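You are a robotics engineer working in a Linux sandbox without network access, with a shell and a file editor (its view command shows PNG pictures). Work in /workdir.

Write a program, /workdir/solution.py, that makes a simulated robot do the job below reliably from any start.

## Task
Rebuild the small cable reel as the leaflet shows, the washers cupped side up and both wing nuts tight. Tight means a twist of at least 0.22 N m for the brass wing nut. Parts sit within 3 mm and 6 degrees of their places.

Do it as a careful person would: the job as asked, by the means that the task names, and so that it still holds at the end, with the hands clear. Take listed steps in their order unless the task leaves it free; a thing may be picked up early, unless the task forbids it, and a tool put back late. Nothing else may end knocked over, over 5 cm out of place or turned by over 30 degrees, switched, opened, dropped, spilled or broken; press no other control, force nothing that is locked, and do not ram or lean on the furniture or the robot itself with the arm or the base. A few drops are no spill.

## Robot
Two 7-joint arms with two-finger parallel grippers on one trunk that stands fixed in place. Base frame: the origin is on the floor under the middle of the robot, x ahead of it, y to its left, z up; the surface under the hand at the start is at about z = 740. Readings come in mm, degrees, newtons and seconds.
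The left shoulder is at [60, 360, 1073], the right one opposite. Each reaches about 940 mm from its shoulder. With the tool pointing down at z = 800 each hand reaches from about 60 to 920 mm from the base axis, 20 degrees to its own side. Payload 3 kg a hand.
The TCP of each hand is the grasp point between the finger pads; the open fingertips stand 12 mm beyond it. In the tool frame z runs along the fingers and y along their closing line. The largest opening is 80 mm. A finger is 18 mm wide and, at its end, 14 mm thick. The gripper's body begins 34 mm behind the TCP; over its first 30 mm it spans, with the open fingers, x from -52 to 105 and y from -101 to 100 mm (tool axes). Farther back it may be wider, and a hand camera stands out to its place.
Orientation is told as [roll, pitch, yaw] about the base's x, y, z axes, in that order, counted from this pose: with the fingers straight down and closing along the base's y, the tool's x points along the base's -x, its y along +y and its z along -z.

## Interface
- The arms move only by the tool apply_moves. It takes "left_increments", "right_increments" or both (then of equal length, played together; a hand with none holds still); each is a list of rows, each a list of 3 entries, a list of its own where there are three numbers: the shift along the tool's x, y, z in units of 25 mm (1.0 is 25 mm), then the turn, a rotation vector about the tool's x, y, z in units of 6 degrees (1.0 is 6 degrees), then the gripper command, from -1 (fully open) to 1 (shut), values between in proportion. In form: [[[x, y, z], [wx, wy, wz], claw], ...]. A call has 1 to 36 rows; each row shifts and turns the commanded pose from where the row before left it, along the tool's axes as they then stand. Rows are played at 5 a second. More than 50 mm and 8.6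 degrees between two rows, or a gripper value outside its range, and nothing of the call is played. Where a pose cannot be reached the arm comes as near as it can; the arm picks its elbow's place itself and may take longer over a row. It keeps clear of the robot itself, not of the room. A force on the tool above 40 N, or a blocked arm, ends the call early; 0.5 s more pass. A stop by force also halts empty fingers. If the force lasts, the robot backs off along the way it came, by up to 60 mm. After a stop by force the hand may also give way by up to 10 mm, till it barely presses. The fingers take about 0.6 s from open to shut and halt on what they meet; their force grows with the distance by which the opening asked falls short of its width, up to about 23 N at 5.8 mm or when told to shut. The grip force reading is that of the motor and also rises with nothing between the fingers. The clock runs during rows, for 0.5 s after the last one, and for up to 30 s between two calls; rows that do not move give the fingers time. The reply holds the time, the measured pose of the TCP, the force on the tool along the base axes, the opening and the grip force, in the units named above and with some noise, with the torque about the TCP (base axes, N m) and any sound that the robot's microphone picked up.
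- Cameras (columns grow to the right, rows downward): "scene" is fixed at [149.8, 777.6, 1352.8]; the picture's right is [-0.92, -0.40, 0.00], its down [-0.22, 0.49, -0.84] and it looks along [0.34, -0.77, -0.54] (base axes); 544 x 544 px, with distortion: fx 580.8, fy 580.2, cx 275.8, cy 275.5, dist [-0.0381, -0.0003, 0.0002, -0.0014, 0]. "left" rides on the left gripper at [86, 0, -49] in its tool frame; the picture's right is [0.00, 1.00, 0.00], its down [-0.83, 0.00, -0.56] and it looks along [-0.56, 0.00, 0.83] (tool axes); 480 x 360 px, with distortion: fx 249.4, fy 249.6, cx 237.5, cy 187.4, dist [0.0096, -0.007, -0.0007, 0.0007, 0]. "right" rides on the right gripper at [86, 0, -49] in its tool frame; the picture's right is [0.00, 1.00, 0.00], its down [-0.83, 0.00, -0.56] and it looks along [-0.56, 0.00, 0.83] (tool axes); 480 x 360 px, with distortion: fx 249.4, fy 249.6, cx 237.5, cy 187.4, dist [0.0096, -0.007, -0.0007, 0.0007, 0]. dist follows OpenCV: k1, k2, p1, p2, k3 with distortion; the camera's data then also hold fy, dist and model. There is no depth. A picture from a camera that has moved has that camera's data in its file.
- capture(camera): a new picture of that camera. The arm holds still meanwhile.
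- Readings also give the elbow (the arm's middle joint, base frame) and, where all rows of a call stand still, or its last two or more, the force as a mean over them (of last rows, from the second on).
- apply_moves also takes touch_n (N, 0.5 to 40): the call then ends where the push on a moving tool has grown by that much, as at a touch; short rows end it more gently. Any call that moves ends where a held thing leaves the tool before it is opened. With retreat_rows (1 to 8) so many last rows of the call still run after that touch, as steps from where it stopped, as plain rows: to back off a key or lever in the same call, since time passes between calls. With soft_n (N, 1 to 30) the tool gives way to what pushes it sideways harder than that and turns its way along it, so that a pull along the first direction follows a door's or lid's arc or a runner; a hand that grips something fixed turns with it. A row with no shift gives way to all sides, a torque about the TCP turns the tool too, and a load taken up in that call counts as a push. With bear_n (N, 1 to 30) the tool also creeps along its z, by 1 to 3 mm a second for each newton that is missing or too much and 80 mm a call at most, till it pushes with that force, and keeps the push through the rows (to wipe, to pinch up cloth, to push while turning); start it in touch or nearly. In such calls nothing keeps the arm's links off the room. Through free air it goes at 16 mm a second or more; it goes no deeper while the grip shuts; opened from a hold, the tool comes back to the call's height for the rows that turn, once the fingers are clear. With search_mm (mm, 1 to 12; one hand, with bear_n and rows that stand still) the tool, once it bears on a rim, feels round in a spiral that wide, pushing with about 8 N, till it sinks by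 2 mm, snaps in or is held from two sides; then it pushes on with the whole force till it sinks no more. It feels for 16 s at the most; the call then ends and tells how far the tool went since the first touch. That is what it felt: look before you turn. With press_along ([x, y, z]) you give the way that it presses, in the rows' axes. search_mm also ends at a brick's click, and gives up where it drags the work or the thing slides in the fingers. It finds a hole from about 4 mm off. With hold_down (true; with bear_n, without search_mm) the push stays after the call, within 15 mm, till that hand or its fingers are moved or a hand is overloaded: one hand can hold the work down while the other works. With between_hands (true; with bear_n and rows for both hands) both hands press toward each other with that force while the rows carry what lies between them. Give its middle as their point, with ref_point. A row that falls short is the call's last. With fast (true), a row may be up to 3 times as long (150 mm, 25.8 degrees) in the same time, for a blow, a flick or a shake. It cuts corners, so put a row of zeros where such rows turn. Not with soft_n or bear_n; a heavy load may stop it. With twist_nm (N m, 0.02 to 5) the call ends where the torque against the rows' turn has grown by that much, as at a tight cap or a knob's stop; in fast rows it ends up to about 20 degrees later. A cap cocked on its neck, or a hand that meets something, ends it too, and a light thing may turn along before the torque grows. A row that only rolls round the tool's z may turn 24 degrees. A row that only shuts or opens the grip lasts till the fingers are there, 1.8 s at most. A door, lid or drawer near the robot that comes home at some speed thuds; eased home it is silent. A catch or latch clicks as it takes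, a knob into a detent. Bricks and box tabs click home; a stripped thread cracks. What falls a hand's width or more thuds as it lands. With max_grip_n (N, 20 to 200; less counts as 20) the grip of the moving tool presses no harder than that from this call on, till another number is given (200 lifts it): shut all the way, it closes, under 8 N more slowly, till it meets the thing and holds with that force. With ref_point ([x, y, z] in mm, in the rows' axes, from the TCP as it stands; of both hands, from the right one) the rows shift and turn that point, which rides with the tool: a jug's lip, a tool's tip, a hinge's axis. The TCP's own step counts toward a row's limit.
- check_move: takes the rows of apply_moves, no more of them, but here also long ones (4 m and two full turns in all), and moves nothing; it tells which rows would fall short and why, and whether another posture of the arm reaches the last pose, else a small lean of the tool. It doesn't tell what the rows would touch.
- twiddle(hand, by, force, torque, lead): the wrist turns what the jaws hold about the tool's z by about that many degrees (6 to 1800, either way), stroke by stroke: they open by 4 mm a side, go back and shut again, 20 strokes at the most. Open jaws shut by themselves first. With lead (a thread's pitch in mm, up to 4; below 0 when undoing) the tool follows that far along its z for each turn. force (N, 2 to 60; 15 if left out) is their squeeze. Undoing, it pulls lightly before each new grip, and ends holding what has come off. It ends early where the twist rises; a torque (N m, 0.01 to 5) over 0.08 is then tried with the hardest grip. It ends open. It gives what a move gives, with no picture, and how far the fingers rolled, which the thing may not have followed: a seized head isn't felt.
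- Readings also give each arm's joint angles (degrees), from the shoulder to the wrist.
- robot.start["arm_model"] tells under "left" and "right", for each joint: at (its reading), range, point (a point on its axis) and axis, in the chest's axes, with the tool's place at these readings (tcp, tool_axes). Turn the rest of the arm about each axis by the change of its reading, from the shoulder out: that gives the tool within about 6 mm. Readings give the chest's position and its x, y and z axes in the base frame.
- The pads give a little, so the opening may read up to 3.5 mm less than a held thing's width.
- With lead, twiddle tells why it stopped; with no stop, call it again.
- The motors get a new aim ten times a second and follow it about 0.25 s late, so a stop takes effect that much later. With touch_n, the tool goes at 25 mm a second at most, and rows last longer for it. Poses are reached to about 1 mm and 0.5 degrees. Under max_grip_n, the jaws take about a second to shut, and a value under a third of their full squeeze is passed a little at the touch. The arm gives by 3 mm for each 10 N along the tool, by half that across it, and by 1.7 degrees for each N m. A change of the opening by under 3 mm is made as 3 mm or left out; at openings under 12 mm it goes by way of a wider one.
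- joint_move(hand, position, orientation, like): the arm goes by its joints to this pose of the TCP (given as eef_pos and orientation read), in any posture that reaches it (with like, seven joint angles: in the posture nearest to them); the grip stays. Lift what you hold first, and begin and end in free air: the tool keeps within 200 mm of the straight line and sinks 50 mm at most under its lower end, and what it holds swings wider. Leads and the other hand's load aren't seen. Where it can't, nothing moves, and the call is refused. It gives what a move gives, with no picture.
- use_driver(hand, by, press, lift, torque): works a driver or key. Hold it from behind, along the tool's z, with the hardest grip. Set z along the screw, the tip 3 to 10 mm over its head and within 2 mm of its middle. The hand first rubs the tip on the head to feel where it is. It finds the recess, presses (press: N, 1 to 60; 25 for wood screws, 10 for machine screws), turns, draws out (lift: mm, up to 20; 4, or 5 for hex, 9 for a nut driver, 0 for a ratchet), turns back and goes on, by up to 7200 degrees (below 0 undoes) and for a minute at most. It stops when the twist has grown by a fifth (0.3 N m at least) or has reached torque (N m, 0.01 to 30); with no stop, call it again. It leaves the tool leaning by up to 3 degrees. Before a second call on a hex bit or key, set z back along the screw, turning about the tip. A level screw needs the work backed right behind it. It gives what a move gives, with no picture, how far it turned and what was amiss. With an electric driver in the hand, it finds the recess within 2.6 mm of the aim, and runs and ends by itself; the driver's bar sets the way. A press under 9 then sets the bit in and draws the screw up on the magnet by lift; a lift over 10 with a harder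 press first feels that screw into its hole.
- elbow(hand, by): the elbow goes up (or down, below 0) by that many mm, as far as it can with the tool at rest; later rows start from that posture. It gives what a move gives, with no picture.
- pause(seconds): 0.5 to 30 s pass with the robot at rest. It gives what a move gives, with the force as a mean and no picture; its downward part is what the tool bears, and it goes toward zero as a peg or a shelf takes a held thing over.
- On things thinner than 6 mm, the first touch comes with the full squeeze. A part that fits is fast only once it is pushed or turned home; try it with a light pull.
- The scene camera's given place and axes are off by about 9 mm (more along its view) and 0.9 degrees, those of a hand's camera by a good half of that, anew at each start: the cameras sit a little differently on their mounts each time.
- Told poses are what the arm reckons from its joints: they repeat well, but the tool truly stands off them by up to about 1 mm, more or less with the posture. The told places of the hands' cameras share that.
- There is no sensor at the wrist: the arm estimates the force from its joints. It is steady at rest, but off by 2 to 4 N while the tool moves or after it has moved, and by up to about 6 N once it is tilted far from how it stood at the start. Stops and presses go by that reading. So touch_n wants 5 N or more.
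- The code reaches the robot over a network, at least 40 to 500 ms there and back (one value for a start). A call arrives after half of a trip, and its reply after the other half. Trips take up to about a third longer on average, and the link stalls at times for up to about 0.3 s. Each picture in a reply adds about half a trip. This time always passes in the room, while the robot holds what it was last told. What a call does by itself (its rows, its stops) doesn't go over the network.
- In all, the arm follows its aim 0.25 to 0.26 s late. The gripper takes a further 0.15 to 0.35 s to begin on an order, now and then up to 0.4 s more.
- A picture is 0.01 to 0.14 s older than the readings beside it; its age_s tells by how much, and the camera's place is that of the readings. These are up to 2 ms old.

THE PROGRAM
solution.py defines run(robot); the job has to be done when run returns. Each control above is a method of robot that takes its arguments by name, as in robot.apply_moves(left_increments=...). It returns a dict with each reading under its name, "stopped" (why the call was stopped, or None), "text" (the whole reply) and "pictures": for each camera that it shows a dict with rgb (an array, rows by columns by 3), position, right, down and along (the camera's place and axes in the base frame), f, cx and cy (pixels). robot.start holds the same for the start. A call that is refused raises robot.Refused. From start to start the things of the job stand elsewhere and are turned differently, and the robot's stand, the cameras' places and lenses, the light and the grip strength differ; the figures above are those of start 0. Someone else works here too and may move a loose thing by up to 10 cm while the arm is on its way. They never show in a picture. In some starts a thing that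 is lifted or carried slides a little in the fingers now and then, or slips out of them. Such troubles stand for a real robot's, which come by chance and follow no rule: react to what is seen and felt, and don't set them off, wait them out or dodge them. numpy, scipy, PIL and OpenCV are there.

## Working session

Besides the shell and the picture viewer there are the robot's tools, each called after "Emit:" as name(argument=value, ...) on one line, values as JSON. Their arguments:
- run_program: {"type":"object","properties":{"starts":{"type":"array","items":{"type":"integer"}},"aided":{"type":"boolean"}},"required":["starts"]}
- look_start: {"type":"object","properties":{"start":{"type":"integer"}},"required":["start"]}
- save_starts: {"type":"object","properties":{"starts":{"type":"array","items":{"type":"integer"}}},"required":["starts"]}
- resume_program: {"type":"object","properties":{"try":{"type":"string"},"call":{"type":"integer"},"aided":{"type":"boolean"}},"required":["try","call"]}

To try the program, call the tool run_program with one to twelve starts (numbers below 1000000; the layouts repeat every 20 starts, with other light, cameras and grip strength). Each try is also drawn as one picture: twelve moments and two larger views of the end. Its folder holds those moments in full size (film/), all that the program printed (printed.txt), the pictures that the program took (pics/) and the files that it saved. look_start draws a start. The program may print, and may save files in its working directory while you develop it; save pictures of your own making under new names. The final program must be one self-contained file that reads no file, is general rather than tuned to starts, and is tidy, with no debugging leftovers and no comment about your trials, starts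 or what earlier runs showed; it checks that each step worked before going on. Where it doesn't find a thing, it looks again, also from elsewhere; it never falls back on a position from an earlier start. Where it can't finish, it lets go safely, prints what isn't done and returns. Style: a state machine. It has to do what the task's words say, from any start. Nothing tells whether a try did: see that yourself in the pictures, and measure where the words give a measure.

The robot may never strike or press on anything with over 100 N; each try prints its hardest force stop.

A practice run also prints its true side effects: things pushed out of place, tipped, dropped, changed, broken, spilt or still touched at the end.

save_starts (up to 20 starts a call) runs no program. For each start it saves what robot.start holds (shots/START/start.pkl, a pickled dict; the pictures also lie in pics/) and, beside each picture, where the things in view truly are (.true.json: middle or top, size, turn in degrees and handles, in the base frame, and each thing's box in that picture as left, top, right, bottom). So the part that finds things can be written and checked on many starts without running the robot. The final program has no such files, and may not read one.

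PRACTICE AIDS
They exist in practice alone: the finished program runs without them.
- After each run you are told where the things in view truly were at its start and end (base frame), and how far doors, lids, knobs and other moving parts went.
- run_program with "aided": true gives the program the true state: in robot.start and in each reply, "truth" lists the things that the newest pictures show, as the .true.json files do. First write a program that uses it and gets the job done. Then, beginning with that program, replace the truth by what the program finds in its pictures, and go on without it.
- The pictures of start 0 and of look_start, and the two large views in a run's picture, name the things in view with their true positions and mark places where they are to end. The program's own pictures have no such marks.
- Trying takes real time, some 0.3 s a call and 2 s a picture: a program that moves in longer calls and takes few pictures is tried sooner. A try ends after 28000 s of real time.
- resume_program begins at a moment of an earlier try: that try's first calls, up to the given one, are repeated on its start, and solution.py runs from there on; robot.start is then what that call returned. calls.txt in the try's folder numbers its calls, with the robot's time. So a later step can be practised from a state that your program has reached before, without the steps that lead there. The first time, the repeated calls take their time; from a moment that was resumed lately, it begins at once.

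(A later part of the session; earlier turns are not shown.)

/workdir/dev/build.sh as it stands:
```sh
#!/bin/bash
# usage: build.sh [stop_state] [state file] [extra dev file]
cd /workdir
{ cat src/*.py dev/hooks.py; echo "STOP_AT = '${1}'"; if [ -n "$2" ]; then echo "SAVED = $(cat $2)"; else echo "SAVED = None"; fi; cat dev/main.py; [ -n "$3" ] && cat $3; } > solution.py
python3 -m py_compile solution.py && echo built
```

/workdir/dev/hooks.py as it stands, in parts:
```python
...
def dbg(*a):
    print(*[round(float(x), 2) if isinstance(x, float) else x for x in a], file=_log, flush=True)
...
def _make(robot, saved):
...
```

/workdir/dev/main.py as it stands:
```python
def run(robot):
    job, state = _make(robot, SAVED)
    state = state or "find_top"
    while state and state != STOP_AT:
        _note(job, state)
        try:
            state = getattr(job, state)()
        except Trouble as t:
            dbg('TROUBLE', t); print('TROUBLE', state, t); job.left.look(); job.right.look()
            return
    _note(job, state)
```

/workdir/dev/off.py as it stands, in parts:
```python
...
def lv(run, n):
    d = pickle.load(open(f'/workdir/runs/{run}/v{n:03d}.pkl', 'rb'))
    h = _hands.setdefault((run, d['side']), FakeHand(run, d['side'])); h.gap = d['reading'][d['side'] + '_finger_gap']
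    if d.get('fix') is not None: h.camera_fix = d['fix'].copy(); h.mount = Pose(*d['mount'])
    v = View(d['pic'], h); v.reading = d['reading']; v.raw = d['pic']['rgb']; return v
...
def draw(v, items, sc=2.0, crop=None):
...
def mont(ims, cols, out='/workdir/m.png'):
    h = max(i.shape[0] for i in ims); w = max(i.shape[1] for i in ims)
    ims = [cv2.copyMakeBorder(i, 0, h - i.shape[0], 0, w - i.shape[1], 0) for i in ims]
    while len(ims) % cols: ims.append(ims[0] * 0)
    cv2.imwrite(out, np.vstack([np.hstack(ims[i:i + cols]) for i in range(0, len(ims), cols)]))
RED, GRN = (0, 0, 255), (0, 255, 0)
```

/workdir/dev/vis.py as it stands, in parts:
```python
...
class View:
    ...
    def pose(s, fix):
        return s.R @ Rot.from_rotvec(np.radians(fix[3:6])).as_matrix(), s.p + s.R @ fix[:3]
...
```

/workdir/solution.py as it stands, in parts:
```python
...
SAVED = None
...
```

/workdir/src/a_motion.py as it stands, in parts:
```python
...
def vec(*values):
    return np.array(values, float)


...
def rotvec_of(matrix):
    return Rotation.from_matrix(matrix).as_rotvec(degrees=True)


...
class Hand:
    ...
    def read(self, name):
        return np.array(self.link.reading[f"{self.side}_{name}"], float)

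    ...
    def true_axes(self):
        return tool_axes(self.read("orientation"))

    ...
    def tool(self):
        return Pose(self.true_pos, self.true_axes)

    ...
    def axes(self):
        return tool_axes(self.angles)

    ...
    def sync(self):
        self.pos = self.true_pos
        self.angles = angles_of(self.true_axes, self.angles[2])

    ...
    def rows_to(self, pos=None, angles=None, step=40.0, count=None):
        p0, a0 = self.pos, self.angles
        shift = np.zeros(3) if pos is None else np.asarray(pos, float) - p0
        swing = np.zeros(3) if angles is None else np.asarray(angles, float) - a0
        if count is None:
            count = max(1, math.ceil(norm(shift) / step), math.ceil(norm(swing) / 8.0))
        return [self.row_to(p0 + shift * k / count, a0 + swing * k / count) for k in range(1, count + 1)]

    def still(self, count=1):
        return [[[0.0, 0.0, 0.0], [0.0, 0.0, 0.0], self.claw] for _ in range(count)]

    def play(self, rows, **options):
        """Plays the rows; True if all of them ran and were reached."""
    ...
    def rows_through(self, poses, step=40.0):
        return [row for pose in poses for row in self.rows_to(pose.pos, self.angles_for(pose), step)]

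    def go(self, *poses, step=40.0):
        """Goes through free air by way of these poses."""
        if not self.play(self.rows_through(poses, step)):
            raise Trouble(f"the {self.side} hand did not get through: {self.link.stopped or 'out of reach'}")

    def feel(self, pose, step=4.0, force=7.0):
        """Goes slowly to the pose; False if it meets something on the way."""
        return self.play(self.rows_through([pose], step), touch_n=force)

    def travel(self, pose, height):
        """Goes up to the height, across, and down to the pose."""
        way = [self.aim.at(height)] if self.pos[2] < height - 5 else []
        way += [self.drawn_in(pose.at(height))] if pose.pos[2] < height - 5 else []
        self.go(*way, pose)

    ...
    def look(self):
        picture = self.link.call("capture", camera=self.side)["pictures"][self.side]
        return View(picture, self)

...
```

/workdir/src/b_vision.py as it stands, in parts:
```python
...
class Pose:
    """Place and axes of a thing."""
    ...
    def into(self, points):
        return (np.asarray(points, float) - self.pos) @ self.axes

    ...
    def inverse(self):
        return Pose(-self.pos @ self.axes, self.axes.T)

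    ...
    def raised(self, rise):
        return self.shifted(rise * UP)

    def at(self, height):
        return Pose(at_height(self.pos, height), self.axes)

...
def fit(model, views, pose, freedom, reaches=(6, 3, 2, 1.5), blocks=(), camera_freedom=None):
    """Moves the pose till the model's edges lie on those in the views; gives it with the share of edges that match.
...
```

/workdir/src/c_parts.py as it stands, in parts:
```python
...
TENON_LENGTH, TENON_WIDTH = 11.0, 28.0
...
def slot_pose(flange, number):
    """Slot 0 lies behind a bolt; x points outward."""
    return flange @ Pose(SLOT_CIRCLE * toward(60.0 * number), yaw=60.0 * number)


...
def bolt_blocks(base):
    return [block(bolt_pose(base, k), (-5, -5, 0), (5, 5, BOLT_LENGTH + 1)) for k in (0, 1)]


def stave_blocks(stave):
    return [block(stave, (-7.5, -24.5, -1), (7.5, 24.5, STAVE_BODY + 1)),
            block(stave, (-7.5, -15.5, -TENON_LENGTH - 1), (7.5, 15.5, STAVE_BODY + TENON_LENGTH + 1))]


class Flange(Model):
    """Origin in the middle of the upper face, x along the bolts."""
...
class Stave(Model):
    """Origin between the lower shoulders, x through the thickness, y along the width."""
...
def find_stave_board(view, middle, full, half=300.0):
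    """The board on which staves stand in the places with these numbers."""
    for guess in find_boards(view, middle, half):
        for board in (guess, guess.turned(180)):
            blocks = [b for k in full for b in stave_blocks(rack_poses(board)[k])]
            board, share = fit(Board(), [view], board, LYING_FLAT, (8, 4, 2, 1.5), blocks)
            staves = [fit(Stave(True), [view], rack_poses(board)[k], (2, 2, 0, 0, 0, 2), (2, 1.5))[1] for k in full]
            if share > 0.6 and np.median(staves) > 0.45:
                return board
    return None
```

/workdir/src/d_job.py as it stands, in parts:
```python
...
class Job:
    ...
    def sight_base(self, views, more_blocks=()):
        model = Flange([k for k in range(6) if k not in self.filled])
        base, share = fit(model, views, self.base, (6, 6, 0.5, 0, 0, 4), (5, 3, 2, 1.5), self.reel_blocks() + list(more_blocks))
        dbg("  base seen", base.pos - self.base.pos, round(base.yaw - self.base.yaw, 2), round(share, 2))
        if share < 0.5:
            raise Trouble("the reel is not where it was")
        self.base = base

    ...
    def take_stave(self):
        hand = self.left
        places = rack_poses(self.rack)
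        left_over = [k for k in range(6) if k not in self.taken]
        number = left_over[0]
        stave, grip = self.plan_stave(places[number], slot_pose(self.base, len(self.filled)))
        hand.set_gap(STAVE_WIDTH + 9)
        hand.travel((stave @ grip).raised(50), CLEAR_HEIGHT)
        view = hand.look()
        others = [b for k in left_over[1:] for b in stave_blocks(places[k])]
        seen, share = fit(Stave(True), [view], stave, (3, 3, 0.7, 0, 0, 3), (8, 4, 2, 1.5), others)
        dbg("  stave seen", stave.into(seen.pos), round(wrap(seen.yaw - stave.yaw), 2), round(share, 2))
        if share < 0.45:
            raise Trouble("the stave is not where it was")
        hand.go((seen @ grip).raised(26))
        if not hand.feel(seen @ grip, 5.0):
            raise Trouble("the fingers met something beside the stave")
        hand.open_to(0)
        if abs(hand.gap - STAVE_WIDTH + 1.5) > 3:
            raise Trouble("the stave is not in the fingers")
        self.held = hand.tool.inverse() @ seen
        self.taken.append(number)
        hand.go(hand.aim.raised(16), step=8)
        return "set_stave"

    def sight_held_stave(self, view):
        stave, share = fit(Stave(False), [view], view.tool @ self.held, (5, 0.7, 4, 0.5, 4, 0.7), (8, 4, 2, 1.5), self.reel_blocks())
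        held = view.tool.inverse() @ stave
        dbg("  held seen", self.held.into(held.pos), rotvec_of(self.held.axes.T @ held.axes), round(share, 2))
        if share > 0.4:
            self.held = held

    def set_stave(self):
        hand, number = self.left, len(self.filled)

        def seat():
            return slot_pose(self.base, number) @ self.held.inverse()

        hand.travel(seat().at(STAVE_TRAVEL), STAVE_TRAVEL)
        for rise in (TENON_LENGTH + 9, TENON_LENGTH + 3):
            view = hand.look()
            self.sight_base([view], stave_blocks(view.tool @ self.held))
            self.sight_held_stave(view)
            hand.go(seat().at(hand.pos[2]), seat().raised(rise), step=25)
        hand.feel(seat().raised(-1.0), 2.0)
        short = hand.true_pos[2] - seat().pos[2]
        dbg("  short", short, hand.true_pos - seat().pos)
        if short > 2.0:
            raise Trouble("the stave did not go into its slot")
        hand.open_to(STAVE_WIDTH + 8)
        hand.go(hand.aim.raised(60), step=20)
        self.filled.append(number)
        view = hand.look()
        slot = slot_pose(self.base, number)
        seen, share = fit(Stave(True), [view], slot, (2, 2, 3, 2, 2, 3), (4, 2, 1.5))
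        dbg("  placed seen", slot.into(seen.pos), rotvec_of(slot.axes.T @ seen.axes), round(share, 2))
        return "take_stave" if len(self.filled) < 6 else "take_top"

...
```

View /workdir/m.png

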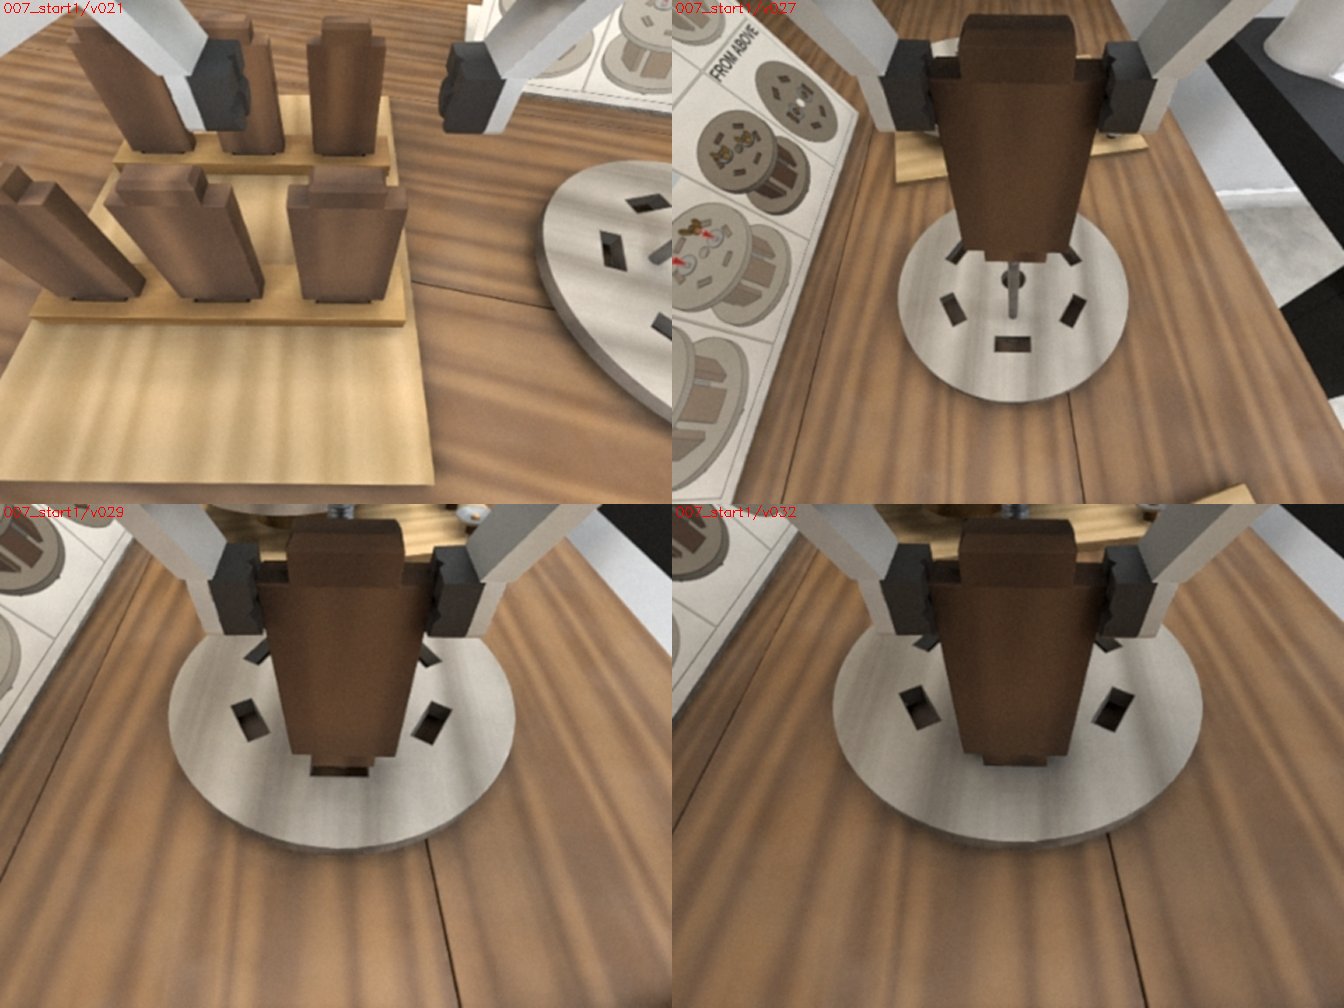

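```bash
cd /workdir && cat > dev/x.py <<'EOF'
def run(robot):
    job, state = _make(robot, SAVED)
    h = job.left; h.sync()
    for k in range(12):
        h.play(h.rows_to(h.pos - vec(0, 0, 1.5), count=1) + h.still(3))
    h.look()
EOF
dev/build.sh "" runs/007_start1/state025.txt dev/x.py
```

```text
built
```

Emit:
resume_program(try="007_start1", call=30, aided=true)

```text
start 1: the program ran to its end; ended at 76 s after 13 calls; force stops 0; side effects: rl stave2 is still touched; picture: runs/008_start1/film.png
truly, at the start (base frame, mm): bolted reel flange middle [568.0, 23.0, 803.0], turned -95.0 degrees; reel stave middle [476.0, 373.0, 801.0], turned 12.0 degrees; reel stave middle [491.0, 307.0, 801.0], turned 12.0 degrees; reel stave middle [505.0, 240.0, 801.0], turned 12.0 degrees; reel stave middle [594.0, 398.0, 801.0], turned 12.0 degrees; reel stave middle [608.0, 332.0, 801.0], turned 12.0 degrees; reel stave middle [622.0, 265.0, 801.0], turned 12.0 degrees; loose reel flange middle [599.0, -234.0, 790.0], turned -82.0 degrees; cupped washer middle [432.0, -174.0, 761.0], turned -82.0 degrees; cupped washer middle [439.0, -225.0, 761.0], turned -82.0 degrees; brass wing nut middle [463.0, -297.0, 757.0], turned -34.0 degrees; brass wing nut middle [525.0, -340.0, 757.0], turned 143.0 degrees; stave board middle [549.0, 319.0, 750.0], turned -78.0 degrees; leaflet middle [854.0, -38.0, 873.0], turned -91.0 degrees; flange board middle [554.0, -240.0, 762.0], turned -82.0 degrees
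truly, at the end (base frame, mm): bolted reel flange middle [567.0, 24.0, 803.0], turned -94.0 degrees; reel stave middle [476.0, 373.0, 801.0], turned 12.0 degrees; reel stave middle [491.0, 307.0, 801.0], turned 12.0 degrees; reel stave middle [571.0, 82.0, 797.0], turned -95.0 degrees; reel stave middle [594.0, 398.0, 801.0], turned 12.0 degrees; reel stave middle [608.0, 332.0, 801.0], turned 12.0 degrees; reel stave middle [622.0, 265.0, 801.0], turned 12.0 degrees; loose reel flange middle [599.0, -234.0, 790.0], turned -82.0 degrees; cupped washer middle [432.0, -174.0, 761.0], turned -82.0 degrees; cupped washer middle [439.0, -225.0, 761.0], turned -82.0 degrees; brass wing nut middle [463.0, -297.0, 757.0], turned -34.0 degrees; brass wing nut middle [525.0, -340.0, 757.0], turned 143.0 degrees; stave board middle [549.0, 319.0, 750.0], turned -78.0 degrees; leaflet middle [854.0, -38.0, 873.0], turned -91.0 degrees; flange board middle [554.0, -240.0, 762.0], turned -82.0 degrees
```

```bash
cd /workdir && cat runs/008_start1/log.txt | cut -c1-220; cat > dev/t3.py <<'EOF'
from off import *
import ast
ims=[]
st=ast.literal_eval(open('/workdir/runs/007_start1/state025.txt').read())
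base=Pose(*st['job']['base'][1:]); held=Pose(*st['job']['held'][1:])
print(held.pos,held.axes)
for n in (27,29):
    v=lv('007_start1',n)
    b,sh=fit(Flange(),[v],base,(6,6,.5,0,0,4),(5,3,2,1.5),stave_blocks(v.tool@held)+bolt_blocks(base))
    s,sh=fit(Stave(False),[v],v.tool@held,(5,5,4,3,4,3),(8,4,2,1.5))
    h=v.tool.inverse()@s; print(h.pos,rotvec_of(h.axes@held.axes.T),sh, slot_pose(b,0).into(s.pos))
    ims.append(draw(v,[(Stave(False),s,RED),(Flange(),b,GRN)],3.5,450))
mont(ims,2)
EOF
cd dev; python3 t3.py
```

```text
   #26 t57.9 apply l n4 p[570.6,86.6,849.5] o[0.6,0.0,-94.0] F[-0.3,1.0,2.0] T[-0.27,-0.13,-0.07] g45.3/36.9 j[15,25,13,121,-10,34,-59] 
   #27 t59.4 apply l n4 p[570.4,86.7,847.9] o[0.6,0.0,-94.0] F[0.3,1.2,2.3] T[-0.29,-0.09,-0.04] g45.3/36.9 j[15,25,13,121,-10,34,-59] 
   #28 t61.0 apply l n4 p[570.7,86.5,846.4] o[0.6,0.0,-94.0] F[0.4,1.0,2.2] T[-0.25,-0.03,-0.05] g45.3/36.3 j[15,25,13,121,-10,34,-59] 
   #29 t62.6 apply l n4 p[570.9,86.4,845.5] o[0.6,-0.1,-94.0] F[0.3,0.0,3.0] T[-0.3,-0.04,-0.04] g45.3/37.2 j[15,26,13,121,-10,34,-59] 
   #30 t64.2 apply l n4 p[571.1,85.8,844.5] o[0.7,-0.2,-94.0] F[0.5,-0.3,4.8] T[-0.32,-0.04,-0.02] g45.3/36.6 j[15,26,13,121,-10,33,-59] 
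   #31 t65.8 apply l n4 p[571.0,85.9,844.4] o[0.8,-0.3,-94.0] F[0.9,-0.7,5.8] T[-0.36,-0.07,-0.02] g45.3/36.2 j[15,26,13,121,-10,33,-59] 
   #32 t67.4 apply l n4 p[570.5,86.5,840.1] o[0.5,0.0,-94.0] F[-0.5,-0.8,-0.3] T[-0.08,-0.07,0.01] g45.3/36.8 j[15,26,13,121,-10,33,-59] 
   #33 t69.1 apply l n4 p[570.4,86.4,839.1] o[0.5,0.0,-94.0] F[-1.5,0.0,0.7] T[-0.12,-0.16,-0.01] g45.3/36.9 j[15,26,13,121,-10,33,-58] 
   #34 t70.7 apply l n4 p[570.3,86.5,837.7] o[0.4,0.0,-94.0] F[-0.5,1.2,2.4] T[-0.27,-0.07,0.0] g45.3/36.8 j[15,26,12,121,-11,33,-58] 
   #35 t72.2 apply l n4 p[570.5,86.4,836.1] o[0.4,0.0,-94.0] F[0.1,1.2,2.8] T[-0.27,-0.01,-0.01] g45.3/36.7 j[15,27,12,121,-11,33,-58] 
   #36 t73.9 apply l n4 p[570.5,86.2,835.9] o[0.4,0.0,-94.0] F[-0.2,1.2,5.8] T[-0.27,0.05,0.0] g45.3/36.8 j[15,27,12,121,-11,33,-58] 
   #37 t75.5 apply l n4 p[570.6,86.0,835.9] o[0.4,0.1,-94.0] F[-2.4,2.2,11.1] T[-0.21,0.02,0.02] g45.3/36.9 j[16,27,12,121,-11,33,-58] 
   #38 capture left
[-4.63 -0.69 80.63] [[ 1.  0.  0.]
 [ 0. -1. -0.]
 [ 0.  0. -1.]]
[-4.96 -0.13 81.06] [ 0.71 -0.07  1.28] 0.9101123595505618 [ -0.2    0.38 141.94]
[-4.85 -0.07 81.09] [0.64 0.1  0.95] 0.7640449438202247 [ 1.09  2.04 20.22]
```

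View /workdir/m.png

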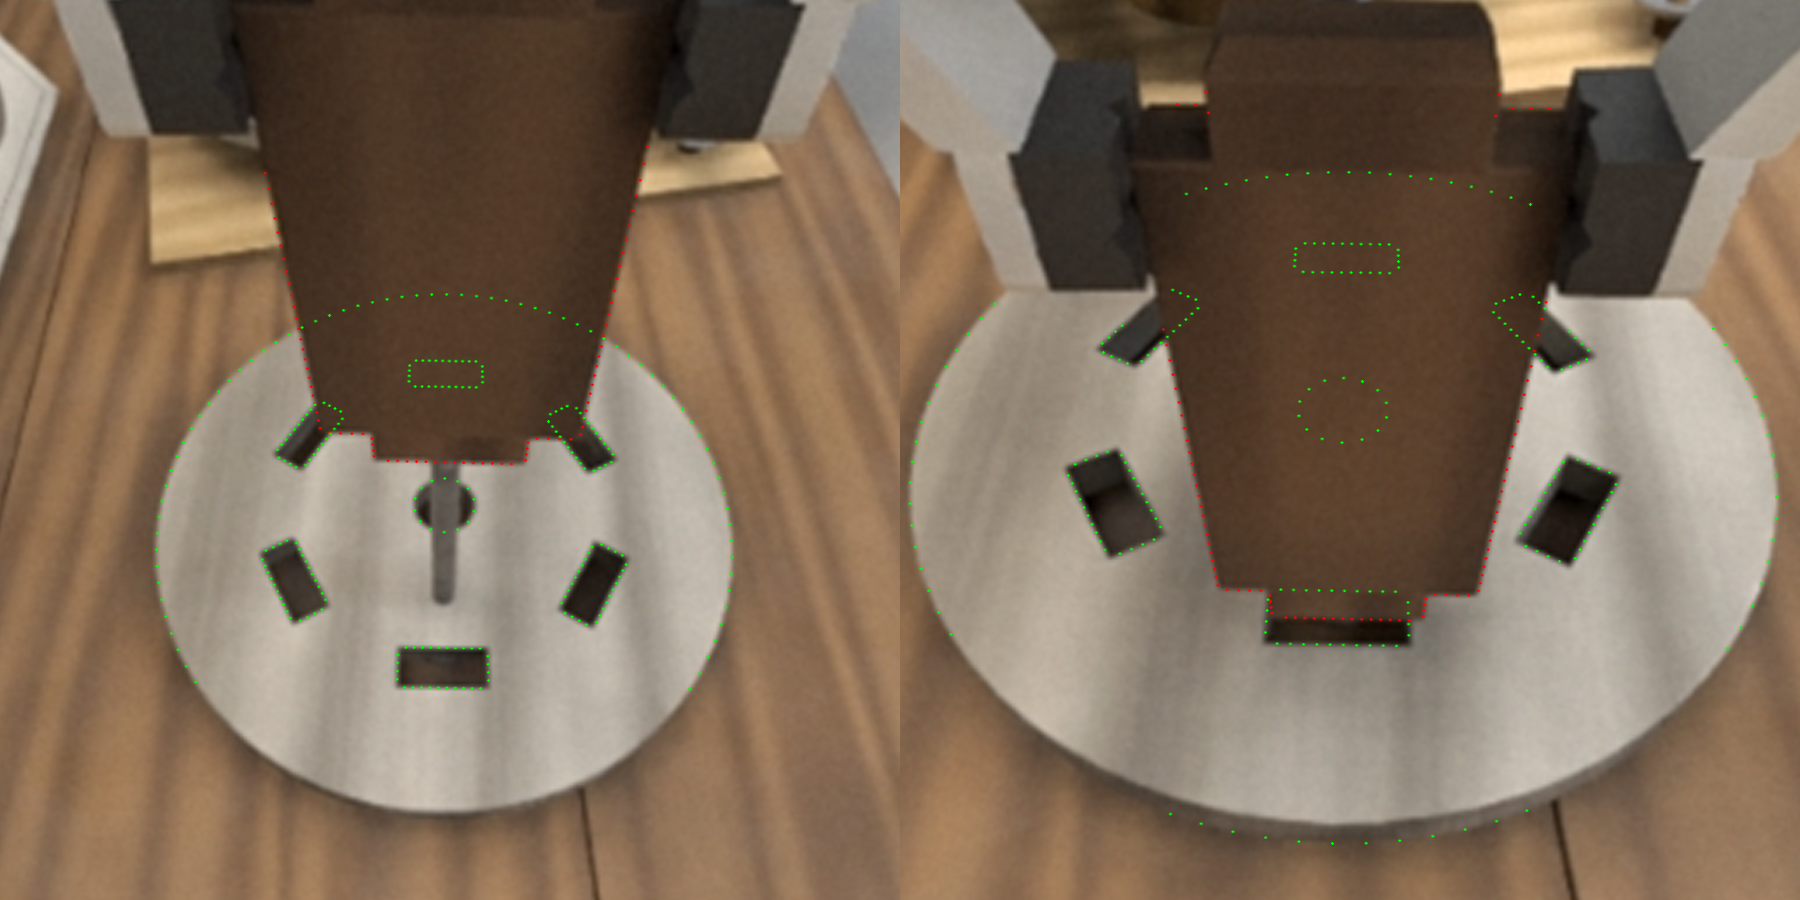

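```bash
cd /workdir && python3 - <<'EOF'
s=open('src/a_motion.py').read()
a=s.index('    def feel(self'); b=s.index('    def travel(')
s=s[:a]+'''    def led(self, pose):
        """The pose to ask for so as to get to this one, if the arm goes on lagging as it does now."""
        return Pose(pose.pos + self.pos - self.true_pos, self.axes @ self.true_axes.T @ pose.axes)

    def steer(self, pose, step=10.0):
        self.go(self.led(pose), step=step)

    def feel(self, pose, step=4.0, force=8.0):
        """Goes slowly to the pose; False if it meets something on the way."""
        return self.play(self.rows_through([self.led(pose)], step), touch_n=force)

'''+s[b:]
open('src/a_motion.py','w').write(s)
s=open('src/d_job.py').read()
s=s.replace("(3, 3, 0.7, 0, 0, 3), (8","(3, 3, 0.7, 0, 0, 0.5), (8")
s=s.replace("hand.go((seen @ grip).raised(26))","hand.steer((seen @ grip).raised(26))")
s=s.replace("(5, 0.7, 4, 0.5, 4, 0.7)","(5, 1.0, 4, 0.5, 4, 0.4)")
a=s.index("        for rise in (TENON_LENGTH + 9"); b=s.index("        short =")
s=s[:a]+'''        for rise in (TENON_LENGTH + 14, TENON_LENGTH + 7):
            view = hand.look()
            self.sight_base([view], stave_blocks(view.tool @ self.held))
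            self.sight_held_stave(view)
            hand.go(seat().at(hand.pos[2]), seat().raised(rise), step=25) if rise > 20 else hand.steer(seat().raised(rise))
        dbg("  off", slot_pose(self.base, number).into((hand.tool @ self.held).pos))
        hand.steer(seat().raised(TENON_LENGTH + 1.5))
        dbg("  off", slot_pose(self.base, number).into((hand.tool @ self.held).pos))
        hand.feel(seat().raised(-1.0), 3.0, 12.0)
'''+s[b:]
s=s.replace('dbg("  short", short, hand.true_pos - seat().pos)','dbg("  short", short, slot_pose(self.base, number).into((hand.tool @ self.held).pos))')
open('src/d_job.py','w').write(s)
s=open('src/c_parts.py').read()
s=s.replace("if share > 0.6 and np.median(staves)","if share > 0.5 and np.median(staves)")
open('src/c_parts.py','w').write(s)
EOF
dev/build.sh
```

```text
built
```

Emit:
run_program(starts=[1,10,16], aided=true)

```text
start 1: the program ran to its end; ended at 197 s after 116 calls; force stops 0; side effects: none; picture: runs/009_start1/film.png
truly, at the start (base frame, mm): bolted reel flange middle [568.0, 23.0, 803.0], turned -95.0 degrees; reel stave middle [476.0, 373.0, 801.0], turned 12.0 degrees; reel stave middle [491.0, 307.0, 801.0], turned 12.0 degrees; reel stave middle [505.0, 240.0, 801.0], turned 12.0 degrees; reel stave middle [594.0, 398.0, 801.0], turned 12.0 degrees; reel stave middle [608.0, 332.0, 801.0], turned 12.0 degrees; reel stave middle [622.0, 265.0, 801.0], turned 12.0 degrees; loose reel flange middle [599.0, -234.0, 790.0], turned -82.0 degrees; cupped washer middle [432.0, -174.0, 761.0], turned -82.0 degrees; cupped washer middle [439.0, -225.0, 761.0], turned -82.0 degrees; brass wing nut middle [463.0, -297.0, 757.0], turned -34.0 degrees; brass wing nut middle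 [525.0, -340.0, 757.0], turned 143.0 degrees; stave board middle [549.0, 319.0, 750.0], turned -78.0 degrees; leaflet middle [854.0, -38.0, 873.0], turned -91.0 degrees; flange board middle [554.0, -240.0, 762.0], turned -82.0 degrees
truly, at the end (base frame, mm): bolted reel flange middle [565.0, 26.0, 803.0], turned -94.0 degrees; reel stave middle [512.0, 1.0, 797.0], turned 26.0 degrees; reel stave middle [517.0, 59.0, 797.0], turned -34.0 degrees; reel stave middle [569.0, 84.0, 797.0], turned -94.0 degrees; reel stave middle [617.0, 52.0, 797.0], turned -155.0 degrees; reel stave middle [613.0, -6.0, 797.0], turned 146.0 degrees; reel stave middle [561.0, -31.0, 797.0], turned -94.0 degrees; loose reel flange middle [599.0, -234.0, 790.0], turned -82.0 degrees; cupped washer middle [432.0, -174.0, 761.0], turned -82.0 degrees; cupped washer middle [439.0, -225.0, 761.0], turned -82.0 degrees; brass wing nut middle [463.0, -297.0, 757.0], turned -34.0 degrees; brass wing nut middle [525.0, -340.0, 757.0], turned 143.0 degrees; stave board middle [549.0, 319.0, 750.0], turned -78.0 degrees; flange board middle [554.0, -240.0, 762.0], turned -82.0 degrees

start 10: the program ran to its end; ended at 119 s after 82 calls; force stops 0; side effects: rl base is still touched; rl stave5 is still touched; picture: runs/009_start10/film.png
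truly, at the start (base frame, mm): bolted reel flange middle [745.0, 25.0, 803.0], turned -67.0 degrees; reel stave middle [660.0, 376.0, 801.0], turned 14.0 degrees; reel stave middle [676.0, 310.0, 801.0], turned 14.0 degrees; reel stave middle [692.0, 244.0, 801.0], turned 14.0 degrees; reel stave middle [776.0, 404.0, 801.0], turned 14.0 degrees; reel stave middle [792.0, 338.0, 801.0], turned 14.0 degrees; reel stave middle [808.0, 272.0, 801.0], turned 14.0 degrees; loose reel flange middle [777.0, -260.0, 790.0], turned -90.0 degrees; cupped washer middle [620.0, -178.0, 761.0], turned -90.0 degrees; cupped washer middle [620.0, -230.0, 761.0], turned -90.0 degrees; brass wing nut middle [711.0, -376.0, 748.0], turned -149.0 degrees; brass wing nut middle [654.0, -353.0, 757.0], turned 107.0 degrees; flange board middle [732.0, -260.0, 762.0], turned -90.0 degrees; stave board middle [734.0, 324.0, 750.0], turned -76.0 degrees
truly, at the end (base frame, mm): bolted reel flange middle [744.0, 25.0, 803.0], turned -67.0 degrees; reel stave middle [708.0, -21.0, 797.0], turned 53.0 degrees; reel stave middle [686.0, 33.0, 797.0], turned -7.0 degrees; reel stave middle [721.0, 79.0, 797.0], turned -67.0 degrees; reel stave middle [776.0, 404.0, 801.0], turned 14.0 degrees; reel stave middle [792.0, 338.0, 801.0], turned 14.0 degrees; reel stave middle [766.0, -27.0, 802.0], turned -67.0 degrees; loose reel flange middle [777.0, -260.0, 790.0], turned -90.0 degrees; cupped washer middle [620.0, -178.0, 761.0], turned -90.0 degrees; cupped washer middle [620.0, -230.0, 761.0], turned -90.0 degrees; brass wing nut middle [711.0, -376.0, 748.0], turned -149.0 degrees; brass wing nut middle [654.0, -353.0, 757.0], turned 107.0 degrees; flange board middle [732.0, -260.0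, 762.0], turned -90.0 degrees; leaflet middle [1043.0, 67.0, 873.0], turned -84.0 degrees; stave board middle [734.0, 324.0, 750.0], turned -76.0 degrees
TROUBLE set_stave the stave did not go into its slot

start 16: the program ran to its end; ended at 84 s after 50 calls; force stops 0; side effects: rl stave1 is still touched; picture: runs/009_start16/film.png
truly, at the start (base frame, mm): bolted reel flange middle [385.0, -83.0, 803.0], turned -62.0 degrees; reel stave middle [394.0, 295.0, 801.0], turned -8.0 degrees; reel stave middle [384.0, 227.0, 801.0], turned -8.0 degrees; reel stave middle [375.0, 160.0, 801.0], turned -8.0 degrees; reel stave middle [513.0, 278.0, 801.0], turned -8.0 degrees; reel stave middle [503.0, 210.0, 801.0], turned -8.0 degrees; reel stave middle [493.0, 143.0, 801.0], turned -8.0 degrees; loose reel flange middle [510.0, -349.0, 790.0], turned -89.0 degrees; cupped washer middle [351.0, -271.0, 761.0], turned -89.0 degrees; cupped washer middle [352.0, -323.0, 761.0], turned -89.0 degrees; brass wing nut middle [349.0, -445.0, 757.0], turned 157.0 degrees; brass wing nut middle [415.0, -442.0, 757.0], turned 168.0 degrees; leaflet middle [733.0, -8.0, 873.0], turned -91.0 degrees; stave board middle [444.0, 219.0, 750.0], turned -98.0 degrees; flange board middle [465.0, -350.0, 762.0], turned -89.0 degrees
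truly, at the end (base frame, mm): bolted reel flange middle [385.0, -84.0, 803.0], turned -62.0 degrees; reel stave middle [394.0, 295.0, 801.0], turned -8.0 degrees; reel stave middle [444.0, -88.0, 806.0], turned 178.0 degrees; reel stave middle [412.0, -136.0, 797.0], turned 117.0 degrees; reel stave middle [513.0, 278.0, 801.0], turned -8.0 degrees; reel stave middle [503.0, 210.0, 801.0], turned -8.0 degrees; reel stave middle [493.0, 143.0, 801.0], turned -8.0 degrees; loose reel flange middle [510.0, -349.0, 790.0], turned -89.0 degrees; cupped washer middle [351.0, -271.0, 761.0], turned -89.0 degrees; cupped washer middle [352.0, -323.0, 761.0], turned -89.0 degrees; brass wing nut middle [349.0, -445.0, 757.0], turned 157.0 degrees; brass wing nut middle [415.0, -442.0, 757.0], turned 168.0 degrees; flange board middle [465.0, -350.0, 762.0], turned -89.0 degrees; leaflet middle [733.0, -8.0, 873.0], turned -91.0 degrees; stave board middle [444.0, 219.0, 750.0], turned -98.0 degrees
TROUBLE set_stave the stave did not go into its slot
```

```bash
cd /workdir && for s in 1 10 16; do echo == $s; grep -E "^  [a-z]|>>|TROUBLE" runs/009_start$s/log.txt | cut -c1-120; done; tail -20 runs/009_start16/log.txt | cut -c1-200
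```

```text
== 1
  stave seen [-1.57 -0.56 -0.35] 0.0 0.79
  base seen [0.07 0.11 0.22] -0.02 1.0
  held seen [ 0.48 -0.21 -0.64] [ 0.68 -0.08  0.08] 0.92
  base seen [ 0.16 -0.19 -0.27] -0.03 0.94
  held seen [-0.11  0.05  0.01] [0.1  0.12 0.06] 0.8
  off [-0.04 -0.28 18.49]
  off [-0.59  0.58 12.7 ]
  short -1.01 [ 0.26  0.03 -1.02]
  placed seen [ 0.14  1.18 -2.76] [0.01 0.07 0.13] 0.98
  stave seen [-1.49 -0.5  -0.21] 0.01 0.8
  base seen [-0.53  1.3   0.2 ] 0.2 1.0
  held seen [ 0.26 -0.06 -0.59] [ 0.5  -0.14  0.04] 0.84
  base seen [0.1  0.24 0.01] -0.01 1.0
  held seen [0.06 0.08 0.  ] [ 0.15 -0.04 -0.  ] 0.87
  off [ 0.59 -0.06 17.88]
  off [-0.07 -0.13 12.65]
  short -1.33 [-0.49 -0.35 -1.33]
  placed seen [-0.39 -0.27 -2.02] [ 0.03 -0.17 -0.07] 0.95
  stave seen [-0.93 -0.33 -0.79] 0.05 0.85
  base seen [-0.61  0.47  0.13] -0.05 1.0
  held seen [ 0.19 -0.38  0.23] [ 0.64 -0.05  0.  ] 0.75
  base seen [-0.2   0.01 -0.37] 0.07 1.0
  held seen [-0.26  0.09 -0.29] [-0.02 -0.27 -0.01] 0.68
  off [ 0.23 -0.42 18.19]
  off [ 0.29  0.44 11.94]
  short -1.03 [-0.16 -0.44 -1.02]
  placed seen [-0.17 -0.31 -0.79] [-0.13 -1.25  0.38] 0.87
  stave seen [ 1.38  0.52 -0.62] -0.02 0.82
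  base seen [ 0.03 -0.66  0.09] -0.0 1.0
  held seen [-0.17  0.44 -0.49] [-0.31  0.19  0.07] 0.9
  base seen [-0.23 -0.06  0.12] -0.12 1.0
  held seen [ 0.09 -0.02 -0.03] [-0.05 -0.06 -0.03] 0.83
  off [ 0.09  0.55 17.51]
  off [-0.28 -0.47 13.03]
  short -1.08 [ 0.03 -0.06 -1.08]
  placed seen [ 0.56 -1.18 -2.8 ] [-0.03 -0.15  0.57] 0.98
  stave seen [-1.03 -0.81 -0.45] 0.0 0.89
  base seen [-1.17  1.04  0.05] -0.23 1.0
  held seen [ 0.1  -0.33 -0.5 ] [-0.05 -0.08 -0.01] 0.47
  base seen [ 0.15 -0.13 -0.12] -0.06 0.9
  held seen [0.23 0.06 0.21] [0.13 0.17 0.05] 0.55
  off [ 0.26  0.58 17.9 ]
  off [ 0.3 -0.  12.4]
  short -0.9 [-0.19 -0.35 -0.9 ]
  placed seen [-1.96  0.04 -1.29] [-0.04  0.31  0.12] 0.77
  stave seen [-1.25 -0.72 -0.35] 0.01 0.79
  base seen [0.04 0.26 0.12] 0.13 1.0
  held seen [ 0.73 -0.06 -0.65] [ 0.37 -0.29  0.03] 0.36
  base seen [ 0.16  0.18 -0.18] 0.09 0.87
  held seen [ 0.62  0.09 -0.65] [ 0.24 -0.02 -0.02] 0.48
  off [-0.08 -0.2  17.51]
  off [ 0.23 -0.05 12.21]
  short 0.41 [-0.58  0.22  0.42]
  placed seen [-0.96  2.06 -0.56] [ 0.21 -1.38 -0.56] 0.74
== 10
  stave seen [-1.12  0.18 -0.22] 0.01 0.82
  base seen [-0.07  0.12  0.06] -0.05 1.0
  held seen [-0.18 -0.04 -0.61] [0.22 0.29 0.13] 0.91
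  base seen [ 0.07 -0.14 -0.29] 0.1 1.0
  held seen [ 0.28 -0.05 -0.11] [-0.05 -0.44 -0.04] 0.78
  off [ 0.5   0.79 17.48]
  off [-0.59 -0.25 12.13]
  short -0.69 [-0.65 -0.66 -0.67]
  placed seen [-0.43  0.46 -1.84] [0.12 0.01 0.04] 0.98
  stave seen [-1.1   0.28 -0.25] 0.01 0.83
  base seen [-0.13 -0.05  0.24] -0.02 1.0
  held seen [-0.11 -0.3  -0.49] [ 0.33  0.16 -0.05] 0.88
  base seen [-0.03  0.23  0.  ] -0.16 1.0
  held seen [ 0.28 -0.06  0.22] [0.14 0.26 0.07] 0.78
  off [-0.18  0.1  18.62]
  off [ 0.12  0.14 12.52]
  short -0.57 [ 0.01 -0.45 -0.56]
  placed seen [-0.43 -0.08 -2.24] [ 0.07 -0.14 -0.03] 0.94
  stave seen [-1.02  0.34 -0.59] 0.08 0.83
  base seen [-0.54 -0.06 -0.01] 0.02 1.0
  held seen [-0.24 -0.03  0.06] [-0.18  0.18 -0.01] 0.75
  base seen [0.14 0.02 0.03] -0.1 1.0
  held seen [ 0.1  -0.04 -0.08] [-0.06 -0.24 -0.05] 0.76
  off [ 0.03 -0.68 18.05]
  off [ 0.58  0.28 12.75]
  short -1.14 [-0.17  0.12 -1.12]
  placed seen [-0.91  0.14 -2.27] [ 0.11 -0.05  0.58] 0.93
  stave seen [ 1.26 -0.1  -0.44] 0.04 0.9
  base seen [-0.17 -0.27  0.04] 0.37 1.0
  held seen [-0.32 -0.11  0.2 ] [-0.47  0.34  0.1 ] 0.9
  base seen [-0.05  0.4  -0.14] -0.15 1.0
  held seen [ 0.19 -0.06 -0.04] [-0.07 -0.18  0.07] 0.92
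  off [-0.04 -0.03 17.76]
  off [ 0.1  -0.48 11.91]
  short 4.48 [-0.43  0.59  4.52]
TROUBLE the stave did not go into its slot
== 16
  stave seen [-1.93  0.15 -0.16] -0.0 0.79
  base seen [ 0.3  -0.15  0.06] -0.08 1.0
  held seen [-0.05 -0.06 -0.94] [-0.41  0.08  0.05] 0.88
  base seen [-0.19  0.21 -0.03] 0.06 0.96
  held seen [ 0.18 -0.04 -0.14] [-0.03 -0.35 -0.03] 0.79
  off [ 0.09  0.51 17.03]
  off [-0.4   0.15 13.06]
  short -1.06 [-0.05  0.2  -1.08]
  placed seen [-0.73 -0.69 -2.23] [ 0.04  0.04 -0.43] 0.96
  stave seen [-1.46 -0.09 -0.32] -0.02 0.8
  base seen [-0.08 -0.7   0.  ] -0.17 1.0
  held seen [-0.18  0.22 -0.97] [-0.03  0.11  0.05] 0.72
  base seen [-0.09 -0.14 -0.31] 0.01 0.98
  held seen [ 0.14 -0.01  0.03] [ 0.03 -0.32  0.04] 0.7
  off [-0.18  0.22 17.62]
  off [-0.22 -0.31 12.55]
      >> stopped in row 5 (left hand): the force on the tool changed by as much as was asked; the commanded pose now lie
  short 8.13 [ 0.24 -0.04  8.16]
TROUBLE the stave did not go into its slot
   #41 t71.6 apply l n2 p[381.7,227.9,856.3] o[0.1,0.1,-8.6] F[-0.8,0.5,-2.2] T[0.11,-0.06,0.06] g45.5/20.9 j[23,-6,-1,166,0,20,14] 
STATE set_stave after call 41
   #42 t77.5 apply l n26 p[448.5,-85.2,977.5] o[0.4,0.2,177.6] F[-2.0,-1.7,-1.1] T[0.27,-0.05,0.14] g45.5/21.1 j[48,13,1,116,0,50,-133] 
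   #43 capture left
  base seen [-0.08 -0.7   0.  ] -0.17 1.0
  held seen [-0.18  0.22 -0.97] [-0.03  0.11  0.05] 0.72
   #44 t79.6 apply l n6 p[448.1,-87.6,862.4] o[0.1,0.5,177.2] F[0.1,-0.9,-0.7] T[0.24,0.07,0.32] g45.5/21.3 j[47,25,2,118,-2,36,-132] 
   #45 capture left
  base seen [-0.09 -0.14 -0.31] 0.01 0.98
  held seen [ 0.14 -0.01  0.03] [ 0.03 -0.32  0.04] 0.7
   #46 t80.8 apply l n1 p[447.3,-87.7,855.1] o[0.3,0.0,177.2] F[0.1,-1.3,-0.5] T[0.21,-0.04,0.07] g45.5/21.2 j[46,25,3,118,-2,36,-133] 
  off [-0.18  0.22 17.62]
   #47 t81.7 apply l n1 p[447.5,-88.9,850.0] o[-0.2,-0.2,177.7] F[0.3,-0.6,0.5] T[0.08,0.14,0.17] g45.5/21.2 j[47,26,2,118,-2,36,-132] 
  off [-0.22 -0.31 12.55]
   #48 t83.3 apply l n5 p[448.1,-88.8,845.6] o[-0.3,-0.3,177.7] F[-0.1,-0.7,-0.9] T[0.3,0.01,0.1] g45.5/20.9 j[46,27,3,118,-2,36,-132] {'touch_n': 12.0}
      >> stopped in row 5 (left hand): the force on the tool changed by as much as was asked; the commanded pose now lies on the row's line, as far along as the tool got
  short 8.13 [ 0.24 -0.04  8.16]
TROUBLE the stave did not go into its slot
   #49 capture left
   #50 capture right
```

```bash
cd /workdir && grep -E "^base|^top|^rack" runs/009_start16/log.txt; cat > dev/t3.py <<'EOF'
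from off import *
import ast
ims=[]
st=ast.literal_eval(open('/workdir/runs/009_start16/state041.txt').read())
base=Pose(*st['job']['base'][1:]); held=Pose(*st['job']['held'][1:])
print(base.pos,base.yaw,held.pos,held.axes)
for n in (45,49):
    v=lv('009_start16',n)
    b,sh=fit(Flange(range(1,6)),[v],base,(6,6,.5,0,0,4),(5,3,2,1.5),stave_blocks(v.tool@held)+bolt_blocks(base)+stave_blocks(slot_pose(base,0)))
    s,sh=fit(Stave(False),[v],v.tool@held,(5,5,4,3,4,3),(8,4,2,1.5))
    h=v.tool.inverse()@s; print(b.pos,b.yaw,h.pos,rotvec_of(h.axes@held.axes.T),sh, slot_pose(b,1).into(s.pos), v.tool.pos, v.reading['left_eef_pos'])
    ims.append(draw(v,[(Stave(False),s,RED),(Flange(),b,GRN)],3.5,400))
mont(ims,2)
EOF
cd dev; python3 t3.py
```

```text
top [ 509.76 -348.75  793.92] 91.45 0.96 [ 2.22  2.56 -4.35 -0.12  0.3   0.22]
base [385.22 -84.15 757.04] -62.11 0.97 [ 3.71 -0.21 -6.84  0.01  0.05 -0.08]
rack [443.58 218.03 749.04] -8.36
[385.34 -84.09 757.07] -62.13499128540934 [-4.34 -0.68 79.78] [[ 1. -0.  0.]
 [-0. -1.  0.]
 [ 0. -0. -1.]]
[385.17 -84.93 756.75] -62.28407977813895 [-4.35 -0.89 80.72] [ 0.    0.23 -0.19] 0.6966292134831461 [ 1.71 -0.77 24.17] [448.52 -89.03 861.67] [448.1, -87.6, 862.4]
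[385.2  -85.4  757.11] -62.35701059439943 [-4.88 -1.31 81.01] [0.36 0.42 0.34] 0.797752808988764 [ 0.08 -0.87  7.8 ] [448.47 -90.53 845.89] [448.1, -88.8, 845.6]
```

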